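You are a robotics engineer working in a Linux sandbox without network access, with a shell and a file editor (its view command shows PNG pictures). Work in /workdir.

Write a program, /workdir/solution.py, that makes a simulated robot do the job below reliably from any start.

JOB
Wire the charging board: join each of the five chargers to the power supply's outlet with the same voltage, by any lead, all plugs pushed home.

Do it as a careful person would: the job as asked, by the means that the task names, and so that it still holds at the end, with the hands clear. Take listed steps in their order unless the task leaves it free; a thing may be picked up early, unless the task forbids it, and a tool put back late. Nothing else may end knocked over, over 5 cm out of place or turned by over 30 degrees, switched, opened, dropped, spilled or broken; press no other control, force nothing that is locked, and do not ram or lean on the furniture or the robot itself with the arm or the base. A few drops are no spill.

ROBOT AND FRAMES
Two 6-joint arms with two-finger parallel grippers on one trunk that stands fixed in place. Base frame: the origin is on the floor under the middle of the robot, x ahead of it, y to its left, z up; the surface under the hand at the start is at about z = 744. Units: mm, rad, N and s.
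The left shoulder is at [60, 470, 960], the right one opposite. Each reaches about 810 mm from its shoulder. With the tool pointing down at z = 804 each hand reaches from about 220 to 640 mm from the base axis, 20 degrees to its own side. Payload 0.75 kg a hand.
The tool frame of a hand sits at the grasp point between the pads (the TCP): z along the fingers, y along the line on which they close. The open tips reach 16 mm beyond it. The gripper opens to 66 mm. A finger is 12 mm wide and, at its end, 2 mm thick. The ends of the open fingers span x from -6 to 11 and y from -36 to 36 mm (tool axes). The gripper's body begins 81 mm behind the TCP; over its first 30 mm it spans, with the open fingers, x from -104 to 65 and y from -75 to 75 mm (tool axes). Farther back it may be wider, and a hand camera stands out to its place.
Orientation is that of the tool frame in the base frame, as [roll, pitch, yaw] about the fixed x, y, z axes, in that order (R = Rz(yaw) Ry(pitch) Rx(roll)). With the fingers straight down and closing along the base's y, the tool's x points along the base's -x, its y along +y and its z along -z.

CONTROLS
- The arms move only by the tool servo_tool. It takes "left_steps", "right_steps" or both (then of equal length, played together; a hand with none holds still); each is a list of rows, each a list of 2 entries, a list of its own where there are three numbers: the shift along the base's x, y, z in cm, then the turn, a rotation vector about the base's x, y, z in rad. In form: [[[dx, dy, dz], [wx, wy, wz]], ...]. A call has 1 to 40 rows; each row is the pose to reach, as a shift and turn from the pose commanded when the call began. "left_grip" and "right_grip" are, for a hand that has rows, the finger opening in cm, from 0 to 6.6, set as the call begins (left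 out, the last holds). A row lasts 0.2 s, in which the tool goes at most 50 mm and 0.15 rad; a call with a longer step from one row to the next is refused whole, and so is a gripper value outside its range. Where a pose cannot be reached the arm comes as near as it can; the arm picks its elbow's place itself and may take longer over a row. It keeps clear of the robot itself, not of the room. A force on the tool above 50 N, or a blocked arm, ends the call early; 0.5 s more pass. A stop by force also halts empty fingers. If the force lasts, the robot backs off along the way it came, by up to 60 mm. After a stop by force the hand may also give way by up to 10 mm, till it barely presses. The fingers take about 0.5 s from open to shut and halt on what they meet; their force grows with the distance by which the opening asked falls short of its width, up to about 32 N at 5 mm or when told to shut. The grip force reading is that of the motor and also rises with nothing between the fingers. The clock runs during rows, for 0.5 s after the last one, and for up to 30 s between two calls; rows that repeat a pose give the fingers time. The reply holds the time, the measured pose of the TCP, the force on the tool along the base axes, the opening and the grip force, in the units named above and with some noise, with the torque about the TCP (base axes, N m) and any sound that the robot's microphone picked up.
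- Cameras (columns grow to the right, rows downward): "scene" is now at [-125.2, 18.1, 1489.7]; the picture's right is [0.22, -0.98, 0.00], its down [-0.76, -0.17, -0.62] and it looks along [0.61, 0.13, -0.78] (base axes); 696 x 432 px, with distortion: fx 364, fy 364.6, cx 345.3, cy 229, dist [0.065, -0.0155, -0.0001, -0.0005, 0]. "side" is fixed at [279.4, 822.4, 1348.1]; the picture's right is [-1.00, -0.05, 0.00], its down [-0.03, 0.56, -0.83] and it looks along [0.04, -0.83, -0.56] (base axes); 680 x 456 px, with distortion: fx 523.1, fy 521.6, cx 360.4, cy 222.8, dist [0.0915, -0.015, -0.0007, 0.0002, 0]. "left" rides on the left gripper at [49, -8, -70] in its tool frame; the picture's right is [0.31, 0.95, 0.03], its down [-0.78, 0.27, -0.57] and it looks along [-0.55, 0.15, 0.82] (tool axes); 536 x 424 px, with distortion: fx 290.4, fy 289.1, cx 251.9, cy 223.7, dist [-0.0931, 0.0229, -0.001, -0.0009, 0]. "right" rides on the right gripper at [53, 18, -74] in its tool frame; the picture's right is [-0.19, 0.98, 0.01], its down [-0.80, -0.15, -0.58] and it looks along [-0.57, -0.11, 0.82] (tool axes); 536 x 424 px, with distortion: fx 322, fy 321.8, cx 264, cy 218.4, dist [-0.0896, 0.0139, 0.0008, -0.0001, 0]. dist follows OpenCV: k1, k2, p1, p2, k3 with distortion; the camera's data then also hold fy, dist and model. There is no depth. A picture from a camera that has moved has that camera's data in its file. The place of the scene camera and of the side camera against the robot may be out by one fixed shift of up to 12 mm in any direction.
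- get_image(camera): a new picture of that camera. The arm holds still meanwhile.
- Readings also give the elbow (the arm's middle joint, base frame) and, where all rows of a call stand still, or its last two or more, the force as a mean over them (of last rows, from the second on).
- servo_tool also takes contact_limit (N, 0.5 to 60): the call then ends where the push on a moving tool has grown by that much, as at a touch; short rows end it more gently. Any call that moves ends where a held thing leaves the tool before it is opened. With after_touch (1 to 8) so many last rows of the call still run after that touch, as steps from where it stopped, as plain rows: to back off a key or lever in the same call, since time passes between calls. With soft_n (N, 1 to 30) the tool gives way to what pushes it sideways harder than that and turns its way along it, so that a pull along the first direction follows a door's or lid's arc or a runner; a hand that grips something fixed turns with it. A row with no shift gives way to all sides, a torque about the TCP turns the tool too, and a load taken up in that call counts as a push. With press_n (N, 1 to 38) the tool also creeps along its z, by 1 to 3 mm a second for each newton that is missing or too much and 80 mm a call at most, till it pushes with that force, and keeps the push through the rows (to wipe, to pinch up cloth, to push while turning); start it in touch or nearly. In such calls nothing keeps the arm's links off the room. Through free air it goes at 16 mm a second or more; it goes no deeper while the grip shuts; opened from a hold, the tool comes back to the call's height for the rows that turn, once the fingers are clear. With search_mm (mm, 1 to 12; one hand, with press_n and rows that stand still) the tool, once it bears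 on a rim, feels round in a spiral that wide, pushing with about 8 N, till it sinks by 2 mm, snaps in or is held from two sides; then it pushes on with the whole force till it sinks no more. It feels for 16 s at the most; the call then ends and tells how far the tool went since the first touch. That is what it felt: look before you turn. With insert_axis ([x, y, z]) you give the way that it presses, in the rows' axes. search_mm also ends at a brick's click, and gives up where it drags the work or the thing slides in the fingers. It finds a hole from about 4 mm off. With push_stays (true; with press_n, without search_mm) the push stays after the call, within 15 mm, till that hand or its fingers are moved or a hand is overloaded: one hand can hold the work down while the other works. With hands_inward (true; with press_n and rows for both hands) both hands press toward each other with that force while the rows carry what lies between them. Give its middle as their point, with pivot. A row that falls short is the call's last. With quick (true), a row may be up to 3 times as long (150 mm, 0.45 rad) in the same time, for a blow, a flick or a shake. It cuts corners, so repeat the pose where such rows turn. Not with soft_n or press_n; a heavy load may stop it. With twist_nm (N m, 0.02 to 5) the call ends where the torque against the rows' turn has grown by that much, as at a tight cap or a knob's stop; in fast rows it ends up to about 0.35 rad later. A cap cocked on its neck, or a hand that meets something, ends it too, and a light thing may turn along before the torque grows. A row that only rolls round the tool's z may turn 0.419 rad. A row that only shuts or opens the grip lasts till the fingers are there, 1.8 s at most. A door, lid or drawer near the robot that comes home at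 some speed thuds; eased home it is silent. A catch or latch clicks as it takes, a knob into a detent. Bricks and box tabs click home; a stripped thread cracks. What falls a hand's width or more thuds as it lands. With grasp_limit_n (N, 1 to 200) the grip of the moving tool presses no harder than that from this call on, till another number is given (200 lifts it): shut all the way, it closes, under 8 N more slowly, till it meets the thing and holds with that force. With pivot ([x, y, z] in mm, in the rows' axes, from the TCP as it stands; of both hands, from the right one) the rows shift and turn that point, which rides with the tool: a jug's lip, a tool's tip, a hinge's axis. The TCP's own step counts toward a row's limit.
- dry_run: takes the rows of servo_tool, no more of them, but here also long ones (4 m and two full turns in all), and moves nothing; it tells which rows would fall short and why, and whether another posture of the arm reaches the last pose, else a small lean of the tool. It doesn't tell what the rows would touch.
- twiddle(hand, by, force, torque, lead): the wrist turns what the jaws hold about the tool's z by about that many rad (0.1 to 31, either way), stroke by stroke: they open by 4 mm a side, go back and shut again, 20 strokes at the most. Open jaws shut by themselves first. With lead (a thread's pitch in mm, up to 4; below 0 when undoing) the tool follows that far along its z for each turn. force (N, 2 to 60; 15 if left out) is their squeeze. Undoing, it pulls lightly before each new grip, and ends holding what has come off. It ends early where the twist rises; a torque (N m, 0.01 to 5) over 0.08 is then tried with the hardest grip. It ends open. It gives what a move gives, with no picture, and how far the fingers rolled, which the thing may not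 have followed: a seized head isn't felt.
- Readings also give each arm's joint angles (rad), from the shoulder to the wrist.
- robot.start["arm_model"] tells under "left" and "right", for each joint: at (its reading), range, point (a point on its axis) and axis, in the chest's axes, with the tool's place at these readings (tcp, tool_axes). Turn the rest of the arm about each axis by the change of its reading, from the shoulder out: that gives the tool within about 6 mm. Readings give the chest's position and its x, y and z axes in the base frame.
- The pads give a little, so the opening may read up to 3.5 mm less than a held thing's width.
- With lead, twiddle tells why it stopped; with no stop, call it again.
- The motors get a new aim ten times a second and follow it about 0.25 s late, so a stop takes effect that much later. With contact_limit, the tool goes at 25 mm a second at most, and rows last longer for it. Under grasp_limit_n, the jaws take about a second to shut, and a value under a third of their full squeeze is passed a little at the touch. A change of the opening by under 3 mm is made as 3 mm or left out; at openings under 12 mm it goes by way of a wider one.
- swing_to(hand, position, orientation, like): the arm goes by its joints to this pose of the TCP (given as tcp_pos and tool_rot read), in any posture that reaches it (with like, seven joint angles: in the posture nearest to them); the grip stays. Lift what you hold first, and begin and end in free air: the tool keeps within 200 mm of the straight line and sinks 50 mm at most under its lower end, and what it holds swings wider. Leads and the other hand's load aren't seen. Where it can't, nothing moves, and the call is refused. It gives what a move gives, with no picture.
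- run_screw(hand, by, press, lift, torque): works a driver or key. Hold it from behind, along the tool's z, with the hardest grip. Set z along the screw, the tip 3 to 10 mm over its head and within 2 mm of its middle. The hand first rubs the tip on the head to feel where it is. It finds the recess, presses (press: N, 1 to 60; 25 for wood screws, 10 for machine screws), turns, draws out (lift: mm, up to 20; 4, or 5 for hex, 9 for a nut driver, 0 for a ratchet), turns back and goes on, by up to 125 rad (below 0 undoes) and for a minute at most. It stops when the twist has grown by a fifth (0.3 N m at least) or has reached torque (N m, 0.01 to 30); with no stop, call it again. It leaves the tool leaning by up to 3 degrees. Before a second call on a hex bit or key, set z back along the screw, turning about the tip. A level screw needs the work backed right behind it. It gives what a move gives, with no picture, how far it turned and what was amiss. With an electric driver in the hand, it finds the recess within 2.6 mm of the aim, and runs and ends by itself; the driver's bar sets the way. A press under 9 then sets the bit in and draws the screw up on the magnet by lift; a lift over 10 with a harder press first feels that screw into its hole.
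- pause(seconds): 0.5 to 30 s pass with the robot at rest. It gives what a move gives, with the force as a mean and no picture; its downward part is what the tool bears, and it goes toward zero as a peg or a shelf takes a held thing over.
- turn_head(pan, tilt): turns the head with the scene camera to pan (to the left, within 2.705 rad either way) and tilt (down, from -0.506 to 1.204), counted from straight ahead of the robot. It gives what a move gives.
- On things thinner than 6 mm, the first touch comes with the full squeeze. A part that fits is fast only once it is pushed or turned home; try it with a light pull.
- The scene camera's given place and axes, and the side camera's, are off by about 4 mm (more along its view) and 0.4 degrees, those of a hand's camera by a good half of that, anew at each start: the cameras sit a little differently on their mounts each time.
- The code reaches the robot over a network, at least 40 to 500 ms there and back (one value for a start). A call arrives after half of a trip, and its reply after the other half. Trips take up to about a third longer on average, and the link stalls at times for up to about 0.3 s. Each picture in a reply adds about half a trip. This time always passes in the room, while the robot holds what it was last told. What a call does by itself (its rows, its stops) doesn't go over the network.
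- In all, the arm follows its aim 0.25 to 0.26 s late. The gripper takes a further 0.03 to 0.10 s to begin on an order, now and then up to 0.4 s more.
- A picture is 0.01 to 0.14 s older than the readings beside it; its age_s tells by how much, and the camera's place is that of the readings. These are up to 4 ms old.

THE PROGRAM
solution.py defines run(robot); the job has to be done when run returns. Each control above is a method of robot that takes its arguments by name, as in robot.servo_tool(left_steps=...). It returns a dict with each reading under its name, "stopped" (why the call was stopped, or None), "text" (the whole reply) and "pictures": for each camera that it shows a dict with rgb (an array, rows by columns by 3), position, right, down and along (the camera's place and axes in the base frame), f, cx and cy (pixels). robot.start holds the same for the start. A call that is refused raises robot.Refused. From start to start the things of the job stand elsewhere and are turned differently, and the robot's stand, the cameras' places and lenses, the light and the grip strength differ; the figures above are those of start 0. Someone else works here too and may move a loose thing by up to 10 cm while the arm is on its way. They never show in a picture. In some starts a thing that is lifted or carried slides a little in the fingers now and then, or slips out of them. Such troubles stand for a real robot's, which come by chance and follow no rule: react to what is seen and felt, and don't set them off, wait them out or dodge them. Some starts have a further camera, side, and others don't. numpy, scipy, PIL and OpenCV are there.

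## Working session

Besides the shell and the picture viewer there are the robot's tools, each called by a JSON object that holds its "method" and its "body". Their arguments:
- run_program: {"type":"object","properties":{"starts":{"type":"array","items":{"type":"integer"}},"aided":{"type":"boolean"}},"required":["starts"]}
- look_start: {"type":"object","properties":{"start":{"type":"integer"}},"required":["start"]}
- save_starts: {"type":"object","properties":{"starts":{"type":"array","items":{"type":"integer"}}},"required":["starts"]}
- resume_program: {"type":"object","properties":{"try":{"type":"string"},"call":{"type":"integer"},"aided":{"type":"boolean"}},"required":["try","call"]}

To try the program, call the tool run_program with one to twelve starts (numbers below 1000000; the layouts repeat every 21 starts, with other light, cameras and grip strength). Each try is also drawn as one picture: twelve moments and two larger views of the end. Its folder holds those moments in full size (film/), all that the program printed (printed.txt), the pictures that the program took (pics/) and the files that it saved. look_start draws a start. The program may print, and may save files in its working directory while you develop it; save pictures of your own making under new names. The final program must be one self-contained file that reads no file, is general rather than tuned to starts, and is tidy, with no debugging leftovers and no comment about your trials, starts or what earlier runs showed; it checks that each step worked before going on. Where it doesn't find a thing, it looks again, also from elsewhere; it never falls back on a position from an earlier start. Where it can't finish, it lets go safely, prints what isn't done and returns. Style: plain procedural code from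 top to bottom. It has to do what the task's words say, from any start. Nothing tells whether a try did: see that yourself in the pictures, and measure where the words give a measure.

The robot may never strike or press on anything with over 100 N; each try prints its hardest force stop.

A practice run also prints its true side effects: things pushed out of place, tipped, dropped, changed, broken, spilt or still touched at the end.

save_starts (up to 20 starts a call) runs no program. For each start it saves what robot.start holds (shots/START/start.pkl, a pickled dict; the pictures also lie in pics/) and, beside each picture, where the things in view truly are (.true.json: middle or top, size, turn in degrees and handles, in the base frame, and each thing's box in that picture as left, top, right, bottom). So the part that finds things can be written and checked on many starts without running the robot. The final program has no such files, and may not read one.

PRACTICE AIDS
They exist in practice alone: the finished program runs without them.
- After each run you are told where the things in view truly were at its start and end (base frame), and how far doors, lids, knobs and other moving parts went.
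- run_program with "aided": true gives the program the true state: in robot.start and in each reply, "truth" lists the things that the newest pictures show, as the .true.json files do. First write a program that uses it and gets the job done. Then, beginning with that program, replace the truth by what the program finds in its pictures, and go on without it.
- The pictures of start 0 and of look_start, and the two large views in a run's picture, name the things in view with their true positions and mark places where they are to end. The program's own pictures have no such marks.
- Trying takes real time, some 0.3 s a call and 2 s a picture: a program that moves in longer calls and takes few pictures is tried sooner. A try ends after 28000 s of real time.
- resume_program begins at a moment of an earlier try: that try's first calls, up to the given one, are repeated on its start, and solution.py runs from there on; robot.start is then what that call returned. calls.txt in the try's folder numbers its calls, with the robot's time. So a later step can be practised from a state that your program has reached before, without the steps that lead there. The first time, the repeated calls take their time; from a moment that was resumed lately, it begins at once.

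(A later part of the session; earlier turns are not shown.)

```bash
cd /workdir && ls && cat src/p1.py
```

```text
A.pkl
D0.pkl
b1.py
c1.py
c2.py
d1.py
d2.py
d3.py
e1.py
e2.py
e3.py
e4.py
e5.py
f1.py
f2.py
geo.py
k1.py
lib0.py
lib1.py
libx.py
mont.py
pics
runs
shots
solution.py
src
start0
v
"""Wire the charging board: join each charger to the supply's outlet of the same voltage.

Lengths are in mm and angles in rad. A pose is a place and a rotation matrix. The board's own
coordinates are: along the row of sockets (to the left), up from it, and out of the faces.
"""
import itertools
from types import SimpleNamespace

import cv2
import numpy as np
from scipy import ndimage, optimize
from scipy.spatial.transform import Rotation

UP = np.array([0.0, 0.0, 1.0])

# The arm: its links, the play that friction leaves between a joint and its aim, and how far
# joint zeros, joint gains, the shoulder's place and the tool's place may be from the readings.
LINKS = np.array([[0, 0, 0], [59.55, 0, 300], [0, 0, 300], [0, 0, 0], [0, 0, 0], [0, 0, 199.8]])
PLAY = np.array([0.004, 0.010, 0.006, 0.002, 0.002, 0.002])
USUAL_JOINTS = np.array([0.8, 0.5, 1.6, -0.5, 0.7, 1.3])
ARM_SPREAD = np.array([0.02, 0.01, 0.01, 0.05, 0.025, 0.05] + [0.007] * 3 + [0.002] * 3
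                      + [1.5] * 3 + [1.0] * 3)

# The outline of a finger's end as the hand camera sees it (tool frame, y from the inner face).
FINGER = np.array([[-17.3, 4.33, -28.7], [-1.37, 0, 16.3], [8.35, 0, 16.3], [8.35, 2.45, 16.3],
                   [13.27, 12.6, -7.7]])
FINGERTIP = np.array([3.5, 0, 16.3])


# ---------------------------------------------------------------- geometry and pictures

def unit(v):
    return v / np.linalg.norm(v, axis=-1, keepdims=True)


def turn(vector):
    return cv2.Rodrigues(np.asarray(vector, float))[0]


def heading(yaw):
    return np.array([np.cos(yaw), np.sin(yaw), 0.0])


def wrapped(angle):
    return (angle + np.pi) % (2 * np.pi) - np.pi


def hand_rotation(yaw, lean, roll=0.0):
    """Fingers down, leaning forward along yaw, then rolled about that level direction."""
    return Rotation.from_euler("ZXY", [yaw, roll, -lean]).as_matrix() @ np.diag([-1.0, 1, -1])


def camera_from(picture):
    axes = np.array([picture["right"], picture["down"], picture["along"]], float).T
    return SimpleNamespace(
        place=np.array(picture["position"], float), axes=Rotation.from_matrix(axes).as_matrix(),
        focus=np.array([picture["f"], picture.get("fy", picture["f"])], float),
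        middle=np.array([picture["cx"], picture["cy"]], float),
        dist=np.array(picture.get("dist", np.zeros(5)), float),
        rgb=np.asarray(picture["rgb"], np.uint8))


def changed(thing, **fields):
    return SimpleNamespace(**{**vars(thing), **fields})


def project(camera, points):
    """Pixels of points; those behind the camera or far outside its view land off the picture."""
    seen = (points - camera.place) @ camera.axes
    depth = np.maximum(seen[..., 2], 1e-3)
    x, y = seen[..., 0] / depth, seen[..., 1] / depth
    x, y = np.clip(x, -5, 5), np.clip(y, -5, 5)
    k1, k2, p1, p2, k3 = camera.dist
    r2 = np.minimum(x * x + y * y, 3)
    gain = 1 + r2 * (k1 + r2 * (k2 + r2 * k3))
    bent = np.stack([x * gain + 2 * p1 * x * y + p2 * (r2 + 2 * x * x),
                     y * gain + 2 * p2 * x * y + p1 * (r2 + 2 * y * y)], -1)
    return bent * camera.focus + camera.middle


def sample(image, pixels, outside=0.0):
    """The image at a two-dimensional array of pixel places."""
    return cv2.remap(np.asarray(image, np.float32), pixels.astype(np.float32), None,
                     cv2.INTER_LINEAR, borderValue=(outside,) * 3)


def colours_at(camera, points):
    return sample(camera.rgb, project(camera, points))


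def grid(*ranges):
    return np.meshgrid(*[np.arange(*r) for r in ranges], indexing="ij")


def peak(values):
    """Index of the largest value to a fraction; nan where it lies at an end."""
    k = int(np.argmax(values))
    if not 0 < k < len(values) - 1:
        return np.nan
    before, top, after = values[k - 1:k + 2]
    return k + 0.5 * (before - after) / (before - 2 * top + after - 1e-9)


def climb(score, start, steps):
    """The nearest maximum of score, and its value there."""
    count = len(start)
    best = optimize.minimize(
        lambda v: -score(start + v * steps), np.zeros(count), method="Nelder-Mead",
        options=dict(initial_simplex=np.vstack([np.zeros(count), np.eye(count)]),
                     xatol=0.03, fatol=1e-3, maxfev=400))
    return start + best.x * steps, -best.fun


# ---------------------------------------------------------------- the arms

def forward(arm, joints):
    """Tool pose at these joint angles, and the Jacobian of its place."""
    place, rotation = arm.shoulder, np.eye(3)
    axes, pivots = [], []
    for k, angle in enumerate(joints):
        axis = -arm.side * UP if k in (0, 3, 5) else np.array([0.0, 1, 0])
        axes.append(rotation @ axis)
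        pivots.append(place)
        rotation = rotation @ turn(axis * angle)
        place = place + rotation @ LINKS[k]
    return place, rotation, np.cross(axes, place - np.array(pivots)).T


def inverse(arm, place, rotation):
    """Joint angles for a tool pose; out of reach the arm comes out stretched."""
    wrist = place - rotation @ LINKS[5] - arm.shoulder
    upper, fore = np.linalg.norm(LINKS[1]), LINKS[2, 2]
    span = np.clip(np.linalg.norm(wrist), 50, upper + fore - 0.01)
    crook = np.arctan2(LINKS[1, 0], LINKS[1, 2])
    waist = np.arctan2(wrist[1], wrist[0])
    shoulder = (np.arctan2(np.hypot(*wrist[:2]), wrist[2]) - crook
                - np.arccos((upper ** 2 + span ** 2 - fore ** 2) / (2 * upper * span)))
    elbow = np.arccos((span ** 2 - upper ** 2 - fore ** 2) / (2 * upper * fore)) + crook
    rest = (turn(UP * waist) @ turn([0, shoulder + elbow, 0])).T @ rotation
    return np.array([-arm.side * waist, shoulder, elbow,
                     -arm.side * np.arctan2(rest[1, 2], rest[0, 2]),
                     np.arccos(np.clip(rest[2, 2], -1, 1)),
                     -arm.side * np.arctan2(rest[2, 1], -rest[2, 0])])


def true_pose(arm, joints=None, error=None):
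    """Where the tool really is at these readings (the present ones if left out)."""
    joints = arm.joints if joints is None else joints
    error = arm.error if error is None else error
    place, rotation, _ = forward(arm, joints + error[:6] + error[6:12] * (joints - USUAL_JOINTS))
    return place + error[12:15] + rotation @ error[15:], rotation


def joints_for(arm, place, rotation):
    """The readings at which the tool really has this pose."""
    error = arm.error
    joints = inverse(arm, place - error[12:15] - rotation @ error[15:], rotation) - error[:6]
    return joints - error[6:12] * (joints - USUAL_JOINTS)


def ease(arm, place, rotation):
    """How far a pose is from a stretched elbow, a straight wrist and the joints' ends."""
    q = joints_for(arm, place, rotation)
    return min(q[2] - 0.5, 2.8 - q[2], 1.19 - q[1], 2.6 - abs(q[3]), q[4] - 0.2, 2.05 - q[4],
               2.95 - abs(q[5]))


def take_readings(arm, reply):
    joints = np.delete(np.array(reply[arm.name + "_joint angles"], float), 2)
    place, _, jacobian = forward(arm, joints)
    arm.joints = joints + np.linalg.pinv(jacobian) @ (reply[arm.name + "_tcp_pos"] - place)
    arm.opening = reply[arm.name + "_opening"]
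    arm.force = np.array(reply.get(arm.name + "_mean force", reply[arm.name + "_ft_force"]))
    arm.stopped = reply["stopped"]


def new_arm(robot, name, side):
    shoulder = np.array(robot.start["arm_model"][name]["point"][1], float)
    arm = SimpleNamespace(name=name, side=side, shoulder=shoulder + robot.start["chest position"],
                          error=np.zeros(len(ARM_SPREAD)), lead=np.zeros(6), parked=False)
    take_readings(arm, robot.start)
    pictures = robot.start["pictures"]
    if name not in pictures:
        pictures = robot.get_image(camera=name)["pictures"]
    camera = camera_from(pictures[name])
    place, rotation, _ = forward(arm, arm.joints)
    arm.told_mount = rotation.T @ (camera.place - place), rotation.T @ camera.axes
    arm.mount = arm.told_mount
    return arm


def send(robot, arm, aims, grip=None, **options):
    """Lead the motors' aim, which stands at joints + lead, through these joint angles."""
    last = arm.joints + arm.lead
    for first in range(0, len(aims), 40):
        origin, facing, _ = forward(arm, last)
        rows = []
        for last in aims[first:first + 40]:
            place, rotation, _ = forward(arm, last)
            rows.append([((place - origin) / 10).tolist(),
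                         Rotation.from_matrix(rotation @ facing.T).as_rotvec().tolist()])
        options[arm.name + "_steps"] = rows
        if grip is not None:
            options[arm.name + "_grip"] = grip / 10
        reply = robot.servo_tool(**options)
        take_readings(arm, reply)
        if arm.stopped:
            break
    arm.lead = np.zeros(6) if arm.stopped else last - arm.joints
    return reply


def straight_path(arm, goal, step):
    """Joint angles that take the tool along a line while the wrist's joints turn evenly."""
    begin, end = forward(arm, arm.joints)[0], forward(arm, goal)[0]
    count = int(max(np.linalg.norm(end - begin) / step, abs(goal - arm.joints).max() / 0.16)) + 1
    while True:
        path = [arm.joints]
        for share in np.arange(1, count + 1) / count:
            joints = arm.joints + share * (goal - arm.joints)
            for _ in range(4):
                place, _, jacobian = forward(arm, joints)
                big = jacobian[:, :3]
                joints[:3] += np.linalg.solve(big.T @ big + 300 * np.eye(3),
                                              big.T @ (begin + share * (end - begin) - place))
                joints[2] = max(joints[2], min(0.45, goal[2]))
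            path.append(joints)
        turns = Rotation.from_matrix([forward(arm, joints)[1] for joints in path])
        if (turns[1:] * turns[:-1].inv()).magnitude().max() < 0.105 or count > 150:
        count += 1 + count // 5


def move(robot, arm, place, rotation, grip=None, step=30.0, **options):
    """One move through free air, each joint aimed ahead by what its friction holds back."""
    path = straight_path(arm, joints_for(arm, place, rotation), step)
    lead, aims = arm.lead, []
    for before, joints in zip(path, path[1:]):
        lead = np.clip(lead + PLAY * (joints - before) / 0.0008, -PLAY, PLAY)
        aims.append(joints + lead)
    reply = send(robot, arm, aims, grip, **options)
    arm.lead = np.zeros(6) if arm.stopped else lead
    arm.parked = False
    return reply


def settle(robot, arm, target, rotation, point, tolerance, tries=5, **options):
    """Bring a point of the tool frame to the target, correcting by the readings."""
    for _ in range(tries):
        move(robot, arm, target - rotation @ point, rotation, **options)
        place, facing = true_pose(arm)
        if np.linalg.norm(place + facing @ point - target) < tolerance:
            return True
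    return False


def set_grip(robot, arm, opening):
    lead = arm.lead
    send(robot, arm, [arm.joints + lead] * 3, opening)
    arm.lead = lead


def rise(robot, arm, height, **options):
    place, rotation = true_pose(arm)
    if place[2] < height - 10:
        move(robot, arm, np.r_[place[:2], height], rotation, **options)


def park(robot, arm):
    """Take the hand up and aside, out of the scene camera's view and the other arm's way."""
    if not arm.parked:
        rise(robot, arm, 900)
        move(robot, arm, np.array([330, 520.0 * arm.side, 1020]), hand_rotation(0, 0.15), step=36)
        arm.parked = True


def seen_from(view, place, rotation, mount):
    return changed(view, place=place + rotation @ mount[0], axes=rotation @ mount[1])


def hand_view(robot, arm):
    """A picture from the hand, with the camera where it really is."""
    view = camera_from(robot.get_image(camera=arm.name)["pictures"][arm.name])
    rotation = view.axes @ arm.told_mount[1].T
    view.joints = inverse(arm, view.place - rotation @ arm.told_mount[0], rotation)
    view.arm, view.opening = arm, arm.opening
    return placed(view)


def placed(view, error=None):
    return seen_from(view, *true_pose(view.arm, view.joints, error), view.arm.mount)


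def in_tool_frame(view):
    return seen_from(view, np.zeros(3), np.eye(3), view.arm.mount)


def finger_mask(view):
    """1 in those pixels of a hand picture that the fingers do not hide."""
    mask = np.ones(view.rgb.shape[:2], np.float32)
    corners = np.vstack([FINGER, [[-27, 6, -55], [-27, 30, -55], [20, 4, -35], [20, 30, -35],
                                  [14, 18, -11], [0, 20, -11]]])
    for side in (-1, 1):
        points = (corners + [0, view.opening / 2, 0]) * [1, side, 1]
        hull = cv2.convexHull(np.round(project(in_tool_frame(view), points)).astype(np.int32))
        cv2.fillConvexPoly(mask, hull, 0)
    return cv2.erode(mask, np.ones((3, 3)))


def find_mount(arm, views):
    """Find the camera's place on the hand from the outline of the open fingers."""
    light = np.max([view.rgb.max(2) for view in views], 0).astype(np.float32)
    light = np.sqrt(cv2.GaussianBlur(light, (0, 0), 0.7))
    camera = in_tool_frame(views[0])
    points, normals = [], []
    for side, (a, b) in itertools.product((-1, 1), ((0, 1), (1, 2), (3, 4))):
        corners = (FINGER + [0, views[0].opening / 2, 0]) * [1, side, 1]
        along = np.linspace(corners[a], corners[b], 22)[2:-2]
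        tangent = unit(np.gradient(project(camera, along), axis=0))
        points.append(along)
        normals.append(tangent[:, ::-1] * [side, -side])
    points, normals = np.vstack(points), np.vstack(normals)

    def contrast(pixels, width):
        step = sample(light, pixels + width * normals) - sample(light, pixels - width * normals)
        return np.tanh(step / 5).mean(1)

    def shifted(v):
        return changed(camera, place=camera.place + v[:3], axes=turn(v[3:]) @ camera.axes)

    shifts = np.stack(grid(*[(-9, 9.1, 0.75)] * 3), -1).reshape(-1, 1, 3)
    rough = shifts[contrast(project(camera, points - shifts), 2.5).argmax(), 0]
    fine, _ = climb(lambda v: 100 * contrast(project(shifted(v), points[None]), 1.0)[0]
                    - 0.1 * np.sum((v[3:] / 0.004) ** 2),
                    np.r_[rough, 0, 0, 0], np.array([0.4] * 3 + [0.002] * 3))
    arm.mount = shifted(fine).place, shifted(fine).axes
```

```bash
cd /workdir && cat src/p2.py && cat src/dev.py && cat e5.py
```

```text
# ---------------------------------------------------------------- the board

# The board's make at size 1: six boxes in a row, of which the third is the supply. It only
# guides the search. The board's pose, the boxes' size and places, and the labels are measured.
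BOX_PLACES = np.array([252, 161, 0, -151, -226.6, -302.4])
BOX_HALF_WIDTHS = [28, 28, 94, 28, 28, 28]
BOX_COLOURS = np.array([[1, 0.78, 0.12], [0.48, 0.65, 0.38], [0.33, 0.36, 0.4], [1.2, 1.2, 1.15],
                        [0.18, 0.38, 0.7], [0.9, 0.22, 0.2]])
WOOD_COLOUR = [0.85, 0.65, 0.42]
BOX_OF_SOCKET = np.array([0, 1, 2, 2, 2, 2, 2, 3, 4, 5])
SOCKET_IN_BOX = 37.4 * np.array([0, 0, 2, 1, 0, -1, -2, 0, 0, 0])
CHARGERS, OUTLETS = [0, 1, 7, 8, 9], [2, 3, 4, 5, 6]
SOCKET_HEIGHT, LABEL_RISE, ROUGH_TABLE = 31.0, 19.6, 742.0

# A board is x, y, z and yaw of the supply's middle outlet, the size, and each box's shift.
BOARD_SPREAD = np.array([15, 12, 8, 0.02, 0.04] + [1.0] * 6)


def on_board(board, along, up=0.0, out=0.0):
    along, up, out = (v[..., None] for v in np.broadcast_arrays(along, up, out))
    return board[:3] + along * heading(board[3] + np.pi / 2) + up * UP - out * heading(board[3])


def socket_row(board):
    return (BOX_PLACES + board[5:])[BOX_OF_SOCKET] + SOCKET_IN_BOX * board[4]


def scene_view(robot):
    return camera_from(robot.get_image(camera="scene")["pictures"]["scene"])


def spot_board(camera, height):
    """Find the board in a scene picture, given its sockets' height; None if it isn't seen."""
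    x, y = grid((200, 800, 4.0), (-700, 700, 4.0))
    above = colours_at(camera, np.stack([x, y, x * 0 + height + 20], -1))
    table = np.median(above[(x > 280) & (x < 420) & (abs(y) < 200)], 0) + 1
    hue, saturation, value = cv2.split(cv2.cvtColor(above / table, cv2.COLOR_RGB2HSV))
    blobs = {}
    for box, middle, width, least in ((0, 48, 14, 0.5), (1, 105, 40, 0.18), (4, 214, 22, 0.4),
                                      (5, 2, 16, 0.45)):
        match = (abs((hue - middle + 180) % 360 - 180) < width) & (saturation > least)
        blobs[box] = np.sqrt(abs(cv2.blur(np.float32(match & (value > 0.3)), (14, 24))))
    yaws = np.radians(np.arange(-25, 26))
    votes = np.array([sum(ndimage.shift(blob, -heading(yaw + np.pi / 2)[:2] * BOX_PLACES[box] / 4,
                                        order=0) for box, blob in blobs.items()) for yaw in yaws])
    k, row, column = np.unravel_index(votes.argmax(), votes.shape)

    def board_at(v):
        return np.r_[v[0], v[1], height, v[2], 1.03, np.zeros(6)]

    up, along = grid((32, -34, -1.5), (300, -350, -1.5))
    front = np.zeros(up.shape + (3,), np.float32) + np.float32(WOOD_COLOUR)
    for place, half, colour in zip(BOX_PLACES, BOX_HALF_WIDTHS, BOX_COLOURS):
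        front[(abs(along - place) < half * 1.03) & (up > -18.5)] = colour
    for place in socket_row(board_at(np.zeros(3))):
        front[(abs(along - place) < 16.5) & (abs(up - 20) < 8.5)] = 1.0
    front = cv2.GaussianBlur(front, (0, 0), 1.3)
    front = unit((front - front.mean((0, 1))).ravel())

    def likeness(v):
        seen = colours_at(camera, on_board(board_at(v), along, up)) / table
        seen = (seen - seen.mean((0, 1))).ravel()
        return seen @ front / (np.linalg.norm(seen) + 1e-6)

    rough = max((np.array([x[row, column] + back, y[row, column], yaws[k] + skew])
                 for back in range(-70, 1, 5) for skew in (-0.03, 0, 0.03)), key=likeness)
    best, score = climb(likeness, rough, np.array([4, 4, 0.015]))
    return board_at(best) if score > 0.5 else None


def find_board(robot):
    """Look for the board with the head, and leave the head turned to the work."""
    for pan, tilt in ((0, 0.95), (0.35, 0.85), (-0.35, 0.85), (0, 0.7)):
        robot.turn_head(pan=pan, tilt=tilt)
        board = spot_board(scene_view(robot), ROUGH_TABLE + SOCKET_HEIGHT)
        if board is not None:
            return board
    return None


def hole_contrast(grey, pitch):
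    """How much darker a socket-sized disc is than its ring: on average, and on the worst side."""
    down, right = grid(*[(-5, 5.01, pitch)] * 2)
    radius, angle = np.hypot(down, right), np.arctan2(down, right)
    disc = np.clip((2.7 - radius) / pitch + 0.5, 0, 1) * (0.3 + radius / 2.7)
    ring = np.exp(-((radius - 3.45) / 0.35) ** 2)
    arcs = [ring * (np.cos(angle - k * np.pi / 3) > 0.8) for k in range(6)]
    steps = [cv2.filter2D(np.log(grey + 12), -1, arc / arc.sum() - disc / disc.sum())
             for arc in arcs]
    return np.mean(steps, 0), np.min(steps, 0)


def rough_marks(view, board, doubt):
    """Spot holes with writing over them, and tell by their spacing which sockets they are."""
    up, along = grid((90, -70, -0.5), (330, -380, -0.5))
    points = on_board(board, along, up)
    grey = colours_at(view, points).mean(2)
    paper = cv2.morphologyEx(grey, cv2.MORPH_CLOSE, np.ones((11, 11)))
    ink = (paper - grey) / (paper + 40)
    writing = 2 * (cv2.blur(ink, (45, 23)) - cv2.blur(ink, (45, 47)))
    writing = np.roll(cv2.dilate(writing, np.ones((9, 1))), 40, 0)
    mean, worst = hole_contrast(grey, 0.5)
    score = np.clip(writing / 0.15, 0, 1) * np.tanh(np.maximum(worst, 0) / 0.1)
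    score *= np.linalg.norm(points - view.place, axis=-1) < 340
    tops = (score * mean == ndimage.maximum_filter(score * mean, 45)) & (score > 0.15)
    spots, weights = along[tops] + 1j * up[tops], np.sqrt(score[tops])
    row, best, marks = socket_row(board), 1.5, []
    for a, b in itertools.permutations(range(len(spots)), 2):
        for first, second in itertools.combinations(range(len(row)), 2):
            stretch = (spots[a] - spots[b]) / (row[first] - row[second])
            if abs(stretch - 1) > 0.25:
                continue
            misses = abs((spots[a] + stretch * (row - row[first]))[:, None] - spots)
            fits = weights * np.maximum(1 - (misses / 7) ** 2, 0)
            total = (fits.max(1).sum() - abs(stretch - 1) ** 2 / 0.06
                     - abs(spots[a] + spots[b] - row[first] - row[second]) ** 2 / (4 * doubt) ** 2)
            if total > best:
                best = total
                marks = [(k, 0, project(view, points[tops][fits[k].argmax()]))
                         for k in range(len(row)) if fits[k].max() > 0.25]
    return marks


def face_patch(view, board, socket):
    """The face round a socket at four cells a mm of size 1: coordinates, points and colours."""
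    up, along = grid((36, -12, -0.25), (24, -24, -0.25))
    points = on_board(board, socket_row(board)[socket] + along * board[4], up * board[4])
    return up, along, points, colours_at(view, points)


def find_hole(view, board, socket, doubt):
    """Where the picture shows a socket's hole on the face; None if it doesn't."""
    up, along, points, colours = face_patch(view, board, socket)
    mean, worst = hole_contrast(colours.mean(2), 0.25)
    likely = (np.hypot(up, along) < doubt) & (worst > 0.04) & (worst > 0.4 * mean)
    if not likely.any():
        return None
    i, j = np.unravel_index((mean * likely).argmax(), mean.shape)
    down, right = peak(mean[i - 1:i + 2, j]) - 1, peak(mean[i, j - 1:j + 2]) - 1
    if np.isnan(down + right):
        return None
    return (points[i, j] + down * (points[1, 0] - points[0, 0])
            + right * (points[0, 1] - points[0, 0]))


def find_label(view, board, socket):
    """Where the picture shows the middle of a socket's label; None without its four edges."""
    up, along, _, colours = face_patch(view, board, socket)
    up = up - LABEL_RISE
    white = cv2.GaussianBlur(colours.min(2), (0, 0), 1.5)
    white /= np.percentile(white[(abs(up) < 8) & (abs(along) < 15)], 90) + 10
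    middle = []
    for image, across, beside, half, span in ((white.T, along[0], up[:, 0], 16, 4.5),
                                              (white, up[:, 0], along[0], 8.5, 11)):
        slope = np.median(np.gradient(image, axis=0)[:, abs(beside) < span], axis=1)
        edges = []
        for side in (1, -1):
            near = abs(across - side * half) < 2.5
            if (side * slope[near]).max() < 0.02:
                return None
            edges.append(across[near][0] - 0.25 * peak(side * slope[near]))
        if not abs(edges[0] - edges[1] - 2 * half) < 1.3:
            return None
        middle.append(np.mean(edges) * board[4])
    return on_board(board, socket_row(board)[socket] + middle[0], LABEL_RISE * board[4] + middle[1])


def exact_marks(view, board):
    """Pixels of the holes (kind 0) and labels (kind 1) that lie close to where they should."""
    marks, free = [], cv2.erode(finger_mask(view), np.ones((11, 11)), borderValue=0)
    for socket, place in enumerate(on_board(board, socket_row(board))):
        sight = place - view.place
        if np.linalg.norm(sight) > 320 or unit(sight) @ heading(board[3]) < 0.45:
            continue
        found = find_hole(view, board, socket, 3.5), find_label(view, board, socket)
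        for kind, point in enumerate(found):
            if point is not None and sample(free, project(view, point[None, None]))[0, 0] > 0.9:
                marks.append((socket, kind, project(view, point)))
    return marks


def mark_misses(view, board, error):
    sockets, kinds, pixels = (np.array(column) for column in zip(*view.marks))
    points = on_board(board, socket_row(board)[sockets], LABEL_RISE * board[4] * kinds, -0.2 * kinds)
    return (project(placed(view, error), points) - pixels).ravel()


def adjust(job):
    """Fit the board and both arms' errors to all the marks that the hand cameras have seen."""
    size, each = len(BOARD_SPREAD), len(ARM_SPREAD)
    spread = np.r_[BOARD_SPREAD, ARM_SPREAD, ARM_SPREAD]
    prior = np.r_[job.first_board, np.zeros(2 * each)]
    state = np.concatenate([job.board] + [arm.error for arm in job.arms])
    for sweep in range(4):
        normal, slope = np.eye(len(state)), (state - prior) / spread
        for view in (view for view in job.views if view.marks):
            used = np.r_[:size, np.arange(each) + size + each * (view.arm is job.arms[1])]
            trials = state[used] + np.vstack([0 * used, np.diag(spread[used]) * 1e-3])
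            misses = np.array([mark_misses(view, v[:size], v[size:]) for v in trials])
            miss, jacobian = misses[0], (misses[1:] - misses[0]).T / 1e-3
            shake = jacobian[:, size:size + 6] / ARM_SPREAD[:6] * 0.0012
            noise = np.full(len(miss), view.noise ** 2)
            weight = np.linalg.inv(np.diag(noise) + shake @ shake.T)
            if sweep > 1:
                weight = np.linalg.inv(np.diag(noise + (noise * (weight @ miss)) ** 2)
                                       + shake @ shake.T)
            normal[np.ix_(used, used)] += jacobian.T @ weight @ jacobian
            slope[used] += jacobian.T @ weight @ miss
        state = state - spread * np.linalg.solve(normal, slope)
    job.board, job.arms[0].error, job.arms[1].error = np.split(state, [size, size + each])


def survey_pose(job, arm, along, distance):
    """A pose that shows this part of the row past the fingertips, unlike the earlier ones."""
    target = on_board(job.board, along, 12.0)
    earlier = [view.joints for view in job.views if view.arm is arm]
    best, pose = -np.inf, None
    for yaw, lean, roll in itertools.product((-0.45, -0.2, 0, 0.25), (0.5, 0.65, 0.8),
                                             (-0.55, -0.3, 0, 0.25)):
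        rotation = hand_rotation(job.board[3] + yaw * arm.side, lean, roll * arm.side)
        place = target - rotation @ (np.array([-0.27, 0, 0.96]) * distance + arm.mount[0])
        if ease(arm, place, rotation) < 0.1 or place[2] < job.board[2] + 65:
            continue
        joints = joints_for(arm, place, rotation)
        novelty = min((np.linalg.norm((joints - q) * [2, 1, 1, 1, 2, 1]) for q in earlier), default=0)
        merit = novelty - 1.2 * abs(yaw) - 0.8 * abs(roll) + lean
        if merit > best:
            best, pose = merit, (place, rotation)
    return pose


def survey(robot, job, arm, stations):
    """Look along the board with one hand, to measure both the board and that arm's errors."""
    for along, distance in stations:
        pose = survey_pose(job, arm, along, distance)
        if pose is None:
            continue
        if arm.parked:
            move(robot, arm, pose[0] + 50 * UP, pose[1], grip=66, step=36)
        move(robot, arm, *pose, grip=66)
        view = hand_view(robot, arm)
        known = sum(len(other.marks) for other in job.views if other.arm is arm)
        view.marks, view.noise = rough_marks(view, job.board, 10 if known > 12 else 22), 1.0
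        job.views.append(view)
        adjust(job)
        view.marks, view.noise = exact_marks(placed(view), job.board), 0.15
        adjust(job)
    park(robot, arm)


def label_picture(job, socket):
    """The writing on a socket's label, from the picture that shows all of it largest."""
    up, along = grid((7.5, -7.6, -0.25), (14.5, -14.6, -0.25))
    size = job.board[4]
    points = on_board(job.board, socket_row(job.board)[socket] + along * size, (LABEL_RISE + up) * size)
    best, writing = 200, None
    for view in job.views:
        pixels = project(placed(view), points)
        area = cv2.contourArea(np.float32([pixels[0, 0], pixels[0, -1], pixels[-1, -1], pixels[-1, 0]]))
        if len(view.marks) > 2 and area > best and sample(finger_mask(view), pixels).min() > 0.5:
            best, writing = area, cv2.GaussianBlur(sample(view.rgb, pixels).mean(2), (0, 0), 2)
    return writing


def pair_sockets(labels):
    """Pair each charger with the outlet whose label shows the same voltage."""
    likeness = np.array([[cv2.matchTemplate(labels[charger], labels[outlet][4:-4, 5:-5],
                                            cv2.TM_CCOEFF_NORMED).max()
                          for outlet in OUTLETS] for charger in CHARGERS])
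    return [(CHARGERS[a], OUTLETS[b]) for a, b in zip(*optimize.linear_sum_assignment(-likeness))
            if likeness[a, b] > 0.8]


def measure_board(robot, job):
    """Survey the board from both hands until every label is read; tells whether that worked."""
    left, right = job.arms
    for shift in (0, 25, -25):
        job.views, job.board = [], job.first_board
        for arm in job.arms:
            arm.error, arm.mount = np.zeros(len(ARM_SPREAD)), arm.told_mount
        for arm, places in ((left, (110, 60, 215, 190, 120, 40, 0, -60, -150)),
                            (right, (-110, -60, -255, -215, -130, -40, 0, 60, 140))):
            distances = (220, 195, 170, 185, 160, 170, 160, 175, 175)
            survey(robot, job, arm, zip(np.add(places, shift), distances))
            views = [view for view in job.views if view.arm is arm]
            if views:
                find_mount(arm, views)
                adjust(job)
        for view in job.views:
            view.marks = exact_marks(placed(view), job.board)
        adjust(job)
        labels = [label_picture(job, socket) for socket in range(len(BOX_OF_SOCKET))]
        good = [sum(len(view.marks) > 3 for view in job.views if view.arm is arm) for arm in job.arms]
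        if min(good) >= 3 and all(label is not None for label in labels):
            job.pairs = pair_sockets(labels)
            if len(job.pairs) == len(CHARGERS):
                return True
    return False



# ---- development only
import pickle, time, base64, zlib, traceback
np.set_printoptions(precision=2, suppress=True, linewidth=220)
DEV = SimpleNamespace(n=0, log=[], truth=None, clock=0, out=[])
def note(*a):
    DEV.out.append(f'[{DEV.n} {DEV.clock:.0f}s] ' + ' '.join(f'{x:.2f}' if isinstance(x, (float, np.floating)) else str(x) for x in a))
def keep(tag, **k):
    DEV.log.append((DEV.n, tag, zlib.compress(pickle.dumps(dict(k, truth=DEV.truth)), 1)))
def slim(job):
    return changed(job, views=[])
class Proxy:
    def __init__(s, r): s.r = r; s.start = r.start; s.Refused = r.Refused; DEV.truth = r.start.get('truth')
    def __getattr__(s, k):
        def f(**a):
            DEV.n += 1
            r = getattr(s.r, k)(**a)
            DEV.truth = r.get('truth', DEV.truth); DEV.clock = r.get('clock', DEV.clock); DEV.reply = r
            if k != 'get_image':
                extra = r['text'].split('head pan, tilt')[-1].split('\n', 1)[1:]
                extra += [l for l in r['text'].split('\n') if 'sound' in l or 'heard' in l]
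                if extra: note('REPLY', k, extra)
            return r
        return f
_run = run
def run(robot):
    t = time.process_time()
    try: _run(Proxy(robot))
    except Exception: note(traceback.format_exc()); print(traceback.format_exc())
    note('cpu', time.process_time() - t)
    pickle.dump(DEV.log, open('log.pkl', 'wb')); open('notes.txt', 'w').write('\n'.join(DEV.out) + '\n')
def run(robot):
    job = SimpleNamespace(arms=[new_arm(robot, "left", 1), new_arm(robot, "right", -1)])
    for arm in job.arms: park(robot, arm)
    job.first_board = find_board(robot)
    note('first', job.first_board)
    ok = measure_board(robot, job)
    note(ok, job.board, getattr(job,'pairs',None), [len(v.marks) for v in job.views])
    for a in job.arms: note(a.error[:12]*1e3, a.error[12:], a.mount[0]-a.told_mount[0])
    keep('cal', job=job, scene=scene_view(robot))
```

```bash
cd /workdir && for s in 0 6 11; do echo == $s; cat runs/007_start$s/notes.txt; done; ls runs/007_start0 runs/007_start0/pics
```

```text
== 0
[4 7s] first [520.84  63.32 773.     0.01   1.03   0.     0.     0.     0.     0.     0.  ]
[46 108s] True [519.24  60.78 782.73  -0.02   1.    -0.67  -0.44  -0.24   0.2    0.43   0.71] [(0, 4), (1, 6), (7, 2), (8, 3), (9, 5)] [12, 9, 5, 4, 7, 8, 11, 11, 3, 11, 3, 5, 7, 6, 10, 11, 7]
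[46 108s] [ -4.    -9.19  -4.4   40.27 -23.67 -23.82   2.82   8.01   4.65   0.21   0.22  -0.27] [-0.27  1.68 -0.29 -0.22  0.31  0.25] [-0.59  1.6   1.11]
[46 108s] [-21.02 -10.76  -0.85  19.5   29.38 -81.9   -0.69   8.73   3.31   1.24  -0.51   1.3 ] [ 0.29 -1.64 -0.05  0.34 -0.43  0.24] [ 4.64  3.84 -1.15]
[47 108s] cpu 15.75
== 6
[4 7s] first [ 482.48 -181.    773.     -0.1     1.03    0.      0.      0.      0.      0.      0.  ]
[42 101s] True [ 483.89 -180.26  773.23   -0.11    1.01   -0.98   -0.47   -0.05    0.36    0.48    0.67] [(0, 4), (1, 6), (7, 2), (8, 3), (9, 5)] [10, 7, 3, 6, 9, 11, 6, 13, 11, 5, 6, 7, 7, 11, 12, 10]
[42 101s] [ 0.72 -9.08 -1.62 11.6  11.61 10.26  2.92 10.01  7.43  0.22  0.24 -0.47] [-0.01  0.38 -0.99  0.33  0.33  0.05] [-0.11 -0.7   0.54]
[42 101s] [ -0.44  -4.18   0.95 -26.56  32.7  -32.22   3.13   3.56   2.54   0.2    0.64  -0.01] [-0.   -0.39  0.99 -0.2   0.6  -0.05] [ 0.28 -2.09  1.87]
[43 101s] cpu 13.99
== 11
[4 8s] first [532.04 123.71 773.     0.11   1.03   0.     0.     0.     0.     0.     0.  ]
[44 110s] True [527.68 131.46 773.92   0.12   1.06  -0.56  -0.27  -0.17   0.14   0.31   0.6 ] [(0, 4), (1, 6), (7, 2), (8, 3), (9, 5)] [11, 9, 5, 4, 5, 8, 12, 13, 13, 10, 5, 5, 6, 7, 9, 7]
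[44 110s] [ -0.88  -2.87  -8.79 -12.15  71.48  25.61   4.21   5.94   3.96  -0.22   0.32   0.22] [ 0.06 -0.14 -0.29 -0.34  0.05  0.06] [-1.53  0.04  2.32]
[44 110s] [ -9.78 -11.48   9.6   18.73  31.07  14.9    2.76   4.45   1.74   0.21   0.22  -0.14] [-0.02  0.02  0.26  0.22  0.65 -0.65] [ 2.21  2.15 -4.46]
[45 110s] cpu 14.55
runs/007_start0:
calls.txt
film
film.png
log.pkl
notes.txt
pics
printed.txt
solution.py

runs/007_start0/pics:
000_left.json
000_left.png
000_right.json
000_right.png
000_scene.json
000_scene.png
000_side.json
000_side.png
005_scene.json
005_scene.png
008_left.json
008_left.png
011_left.json
011_left.png
013_left.json
013_left.png
017_left.json
017_left.png
023_left.json
023_left.png
025_left.json
025_left.png
028_left.json
028_left.png
030_left.json
030_left.png
033_left.json
033_left.png
040_right.json
040_right.png
042_right.json
042_right.png
045_right.json
045_right.png
047_right.json
047_right.png
050_right.json
050_right.png
052_right.json
052_right.png
055_right.json
055_right.png
057_right.json
057_right.png
061_scene.json
061_scene.png
```

```bash
cd /workdir && cat mont.py && python3 mont.py 2 1.3 runs/007_start0/pics/061_scene.png runs/007_start6/pics/0[45]*_scene.png runs/007_start11/pics/0[45]*_scene.png; cat runs/007_start0/calls.txt | head -12 | cut -c1-200
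```

```text
import cv2, numpy as np, sys
def mont(ims, cols, out, labels=None):
    h=max(i.shape[0] for i in ims); w=max(i.shape[1] for i in ims)
    rows=(len(ims)+cols-1)//cols
    M=np.zeros((rows*h,cols*w,3),np.uint8)
    for k,i in enumerate(ims):
        if i.ndim==2: i=cv2.cvtColor(i,cv2.COLOR_GRAY2BGR)
        i=i.copy()
        if labels: cv2.putText(i,str(labels[k]),(4,14),0,0.5,(0,255,255),1)
        M[k//cols*h:k//cols*h+i.shape[0],k%cols*w:k%cols*w+i.shape[1]]=i
    cv2.imwrite(out,M)
if __name__=='__main__':
    cols=int(sys.argv[1]); s=float(sys.argv[2]); fs=sys.argv[3:]
    mont([cv2.resize(cv2.imread(f),None,fx=s,fy=s,interpolation=cv2.INTER_AREA if s<1 else cv2.INTER_CUBIC) for f in fs],cols,'v/m.png',[f.split('/')[-1][:-4] for f in fs])
1 2.5 s servo_tool
2 5.5 s servo_tool
3 6.9 s turn_head
4 7.0 s get_image
5 10.8 s servo_tool
6 11.8 s servo_tool
7 12.0 s get_image
8 18.0 s servo_tool
9 18.2 s get_image
10 21.8 s servo_tool
11 21.9 s get_image
12 31.2 s servo_tool[ WARN:0@0.030] global loadsave.cpp:275 findDecoder imread_('runs/007_start11/pics/0[45]*_scene.png'): can't open/read file: check file path/integrity
Traceback (most recent call last):
  File "/workdir/mont.py", line 14, in <module>
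    mont([cv2.resize(cv2.imread(f),None,fx=s,fy=s,interpolation=cv2.INTER_AREA if s<1 else cv2.INTER_CUBIC) for f in fs],cols,'v/m.png',[f.split('/')[-1][:-4] for f in fs])
          ~~~~~~~~~~^^^^^^^^^^^^^^^^^^^^^^^^^^^^^^^^^^^^^^^^^^^^^^^^^^^^^^^^^^^^^^^^^^^^^^^^^^^^^^^^^^^^^^^
cv2.error: OpenCV(4.12.0) /io/opencv/modules/imgproc/src/resize.cpp:4208: error: (-215:Assertion failed) !ssize.empty() in function 'resize'
```

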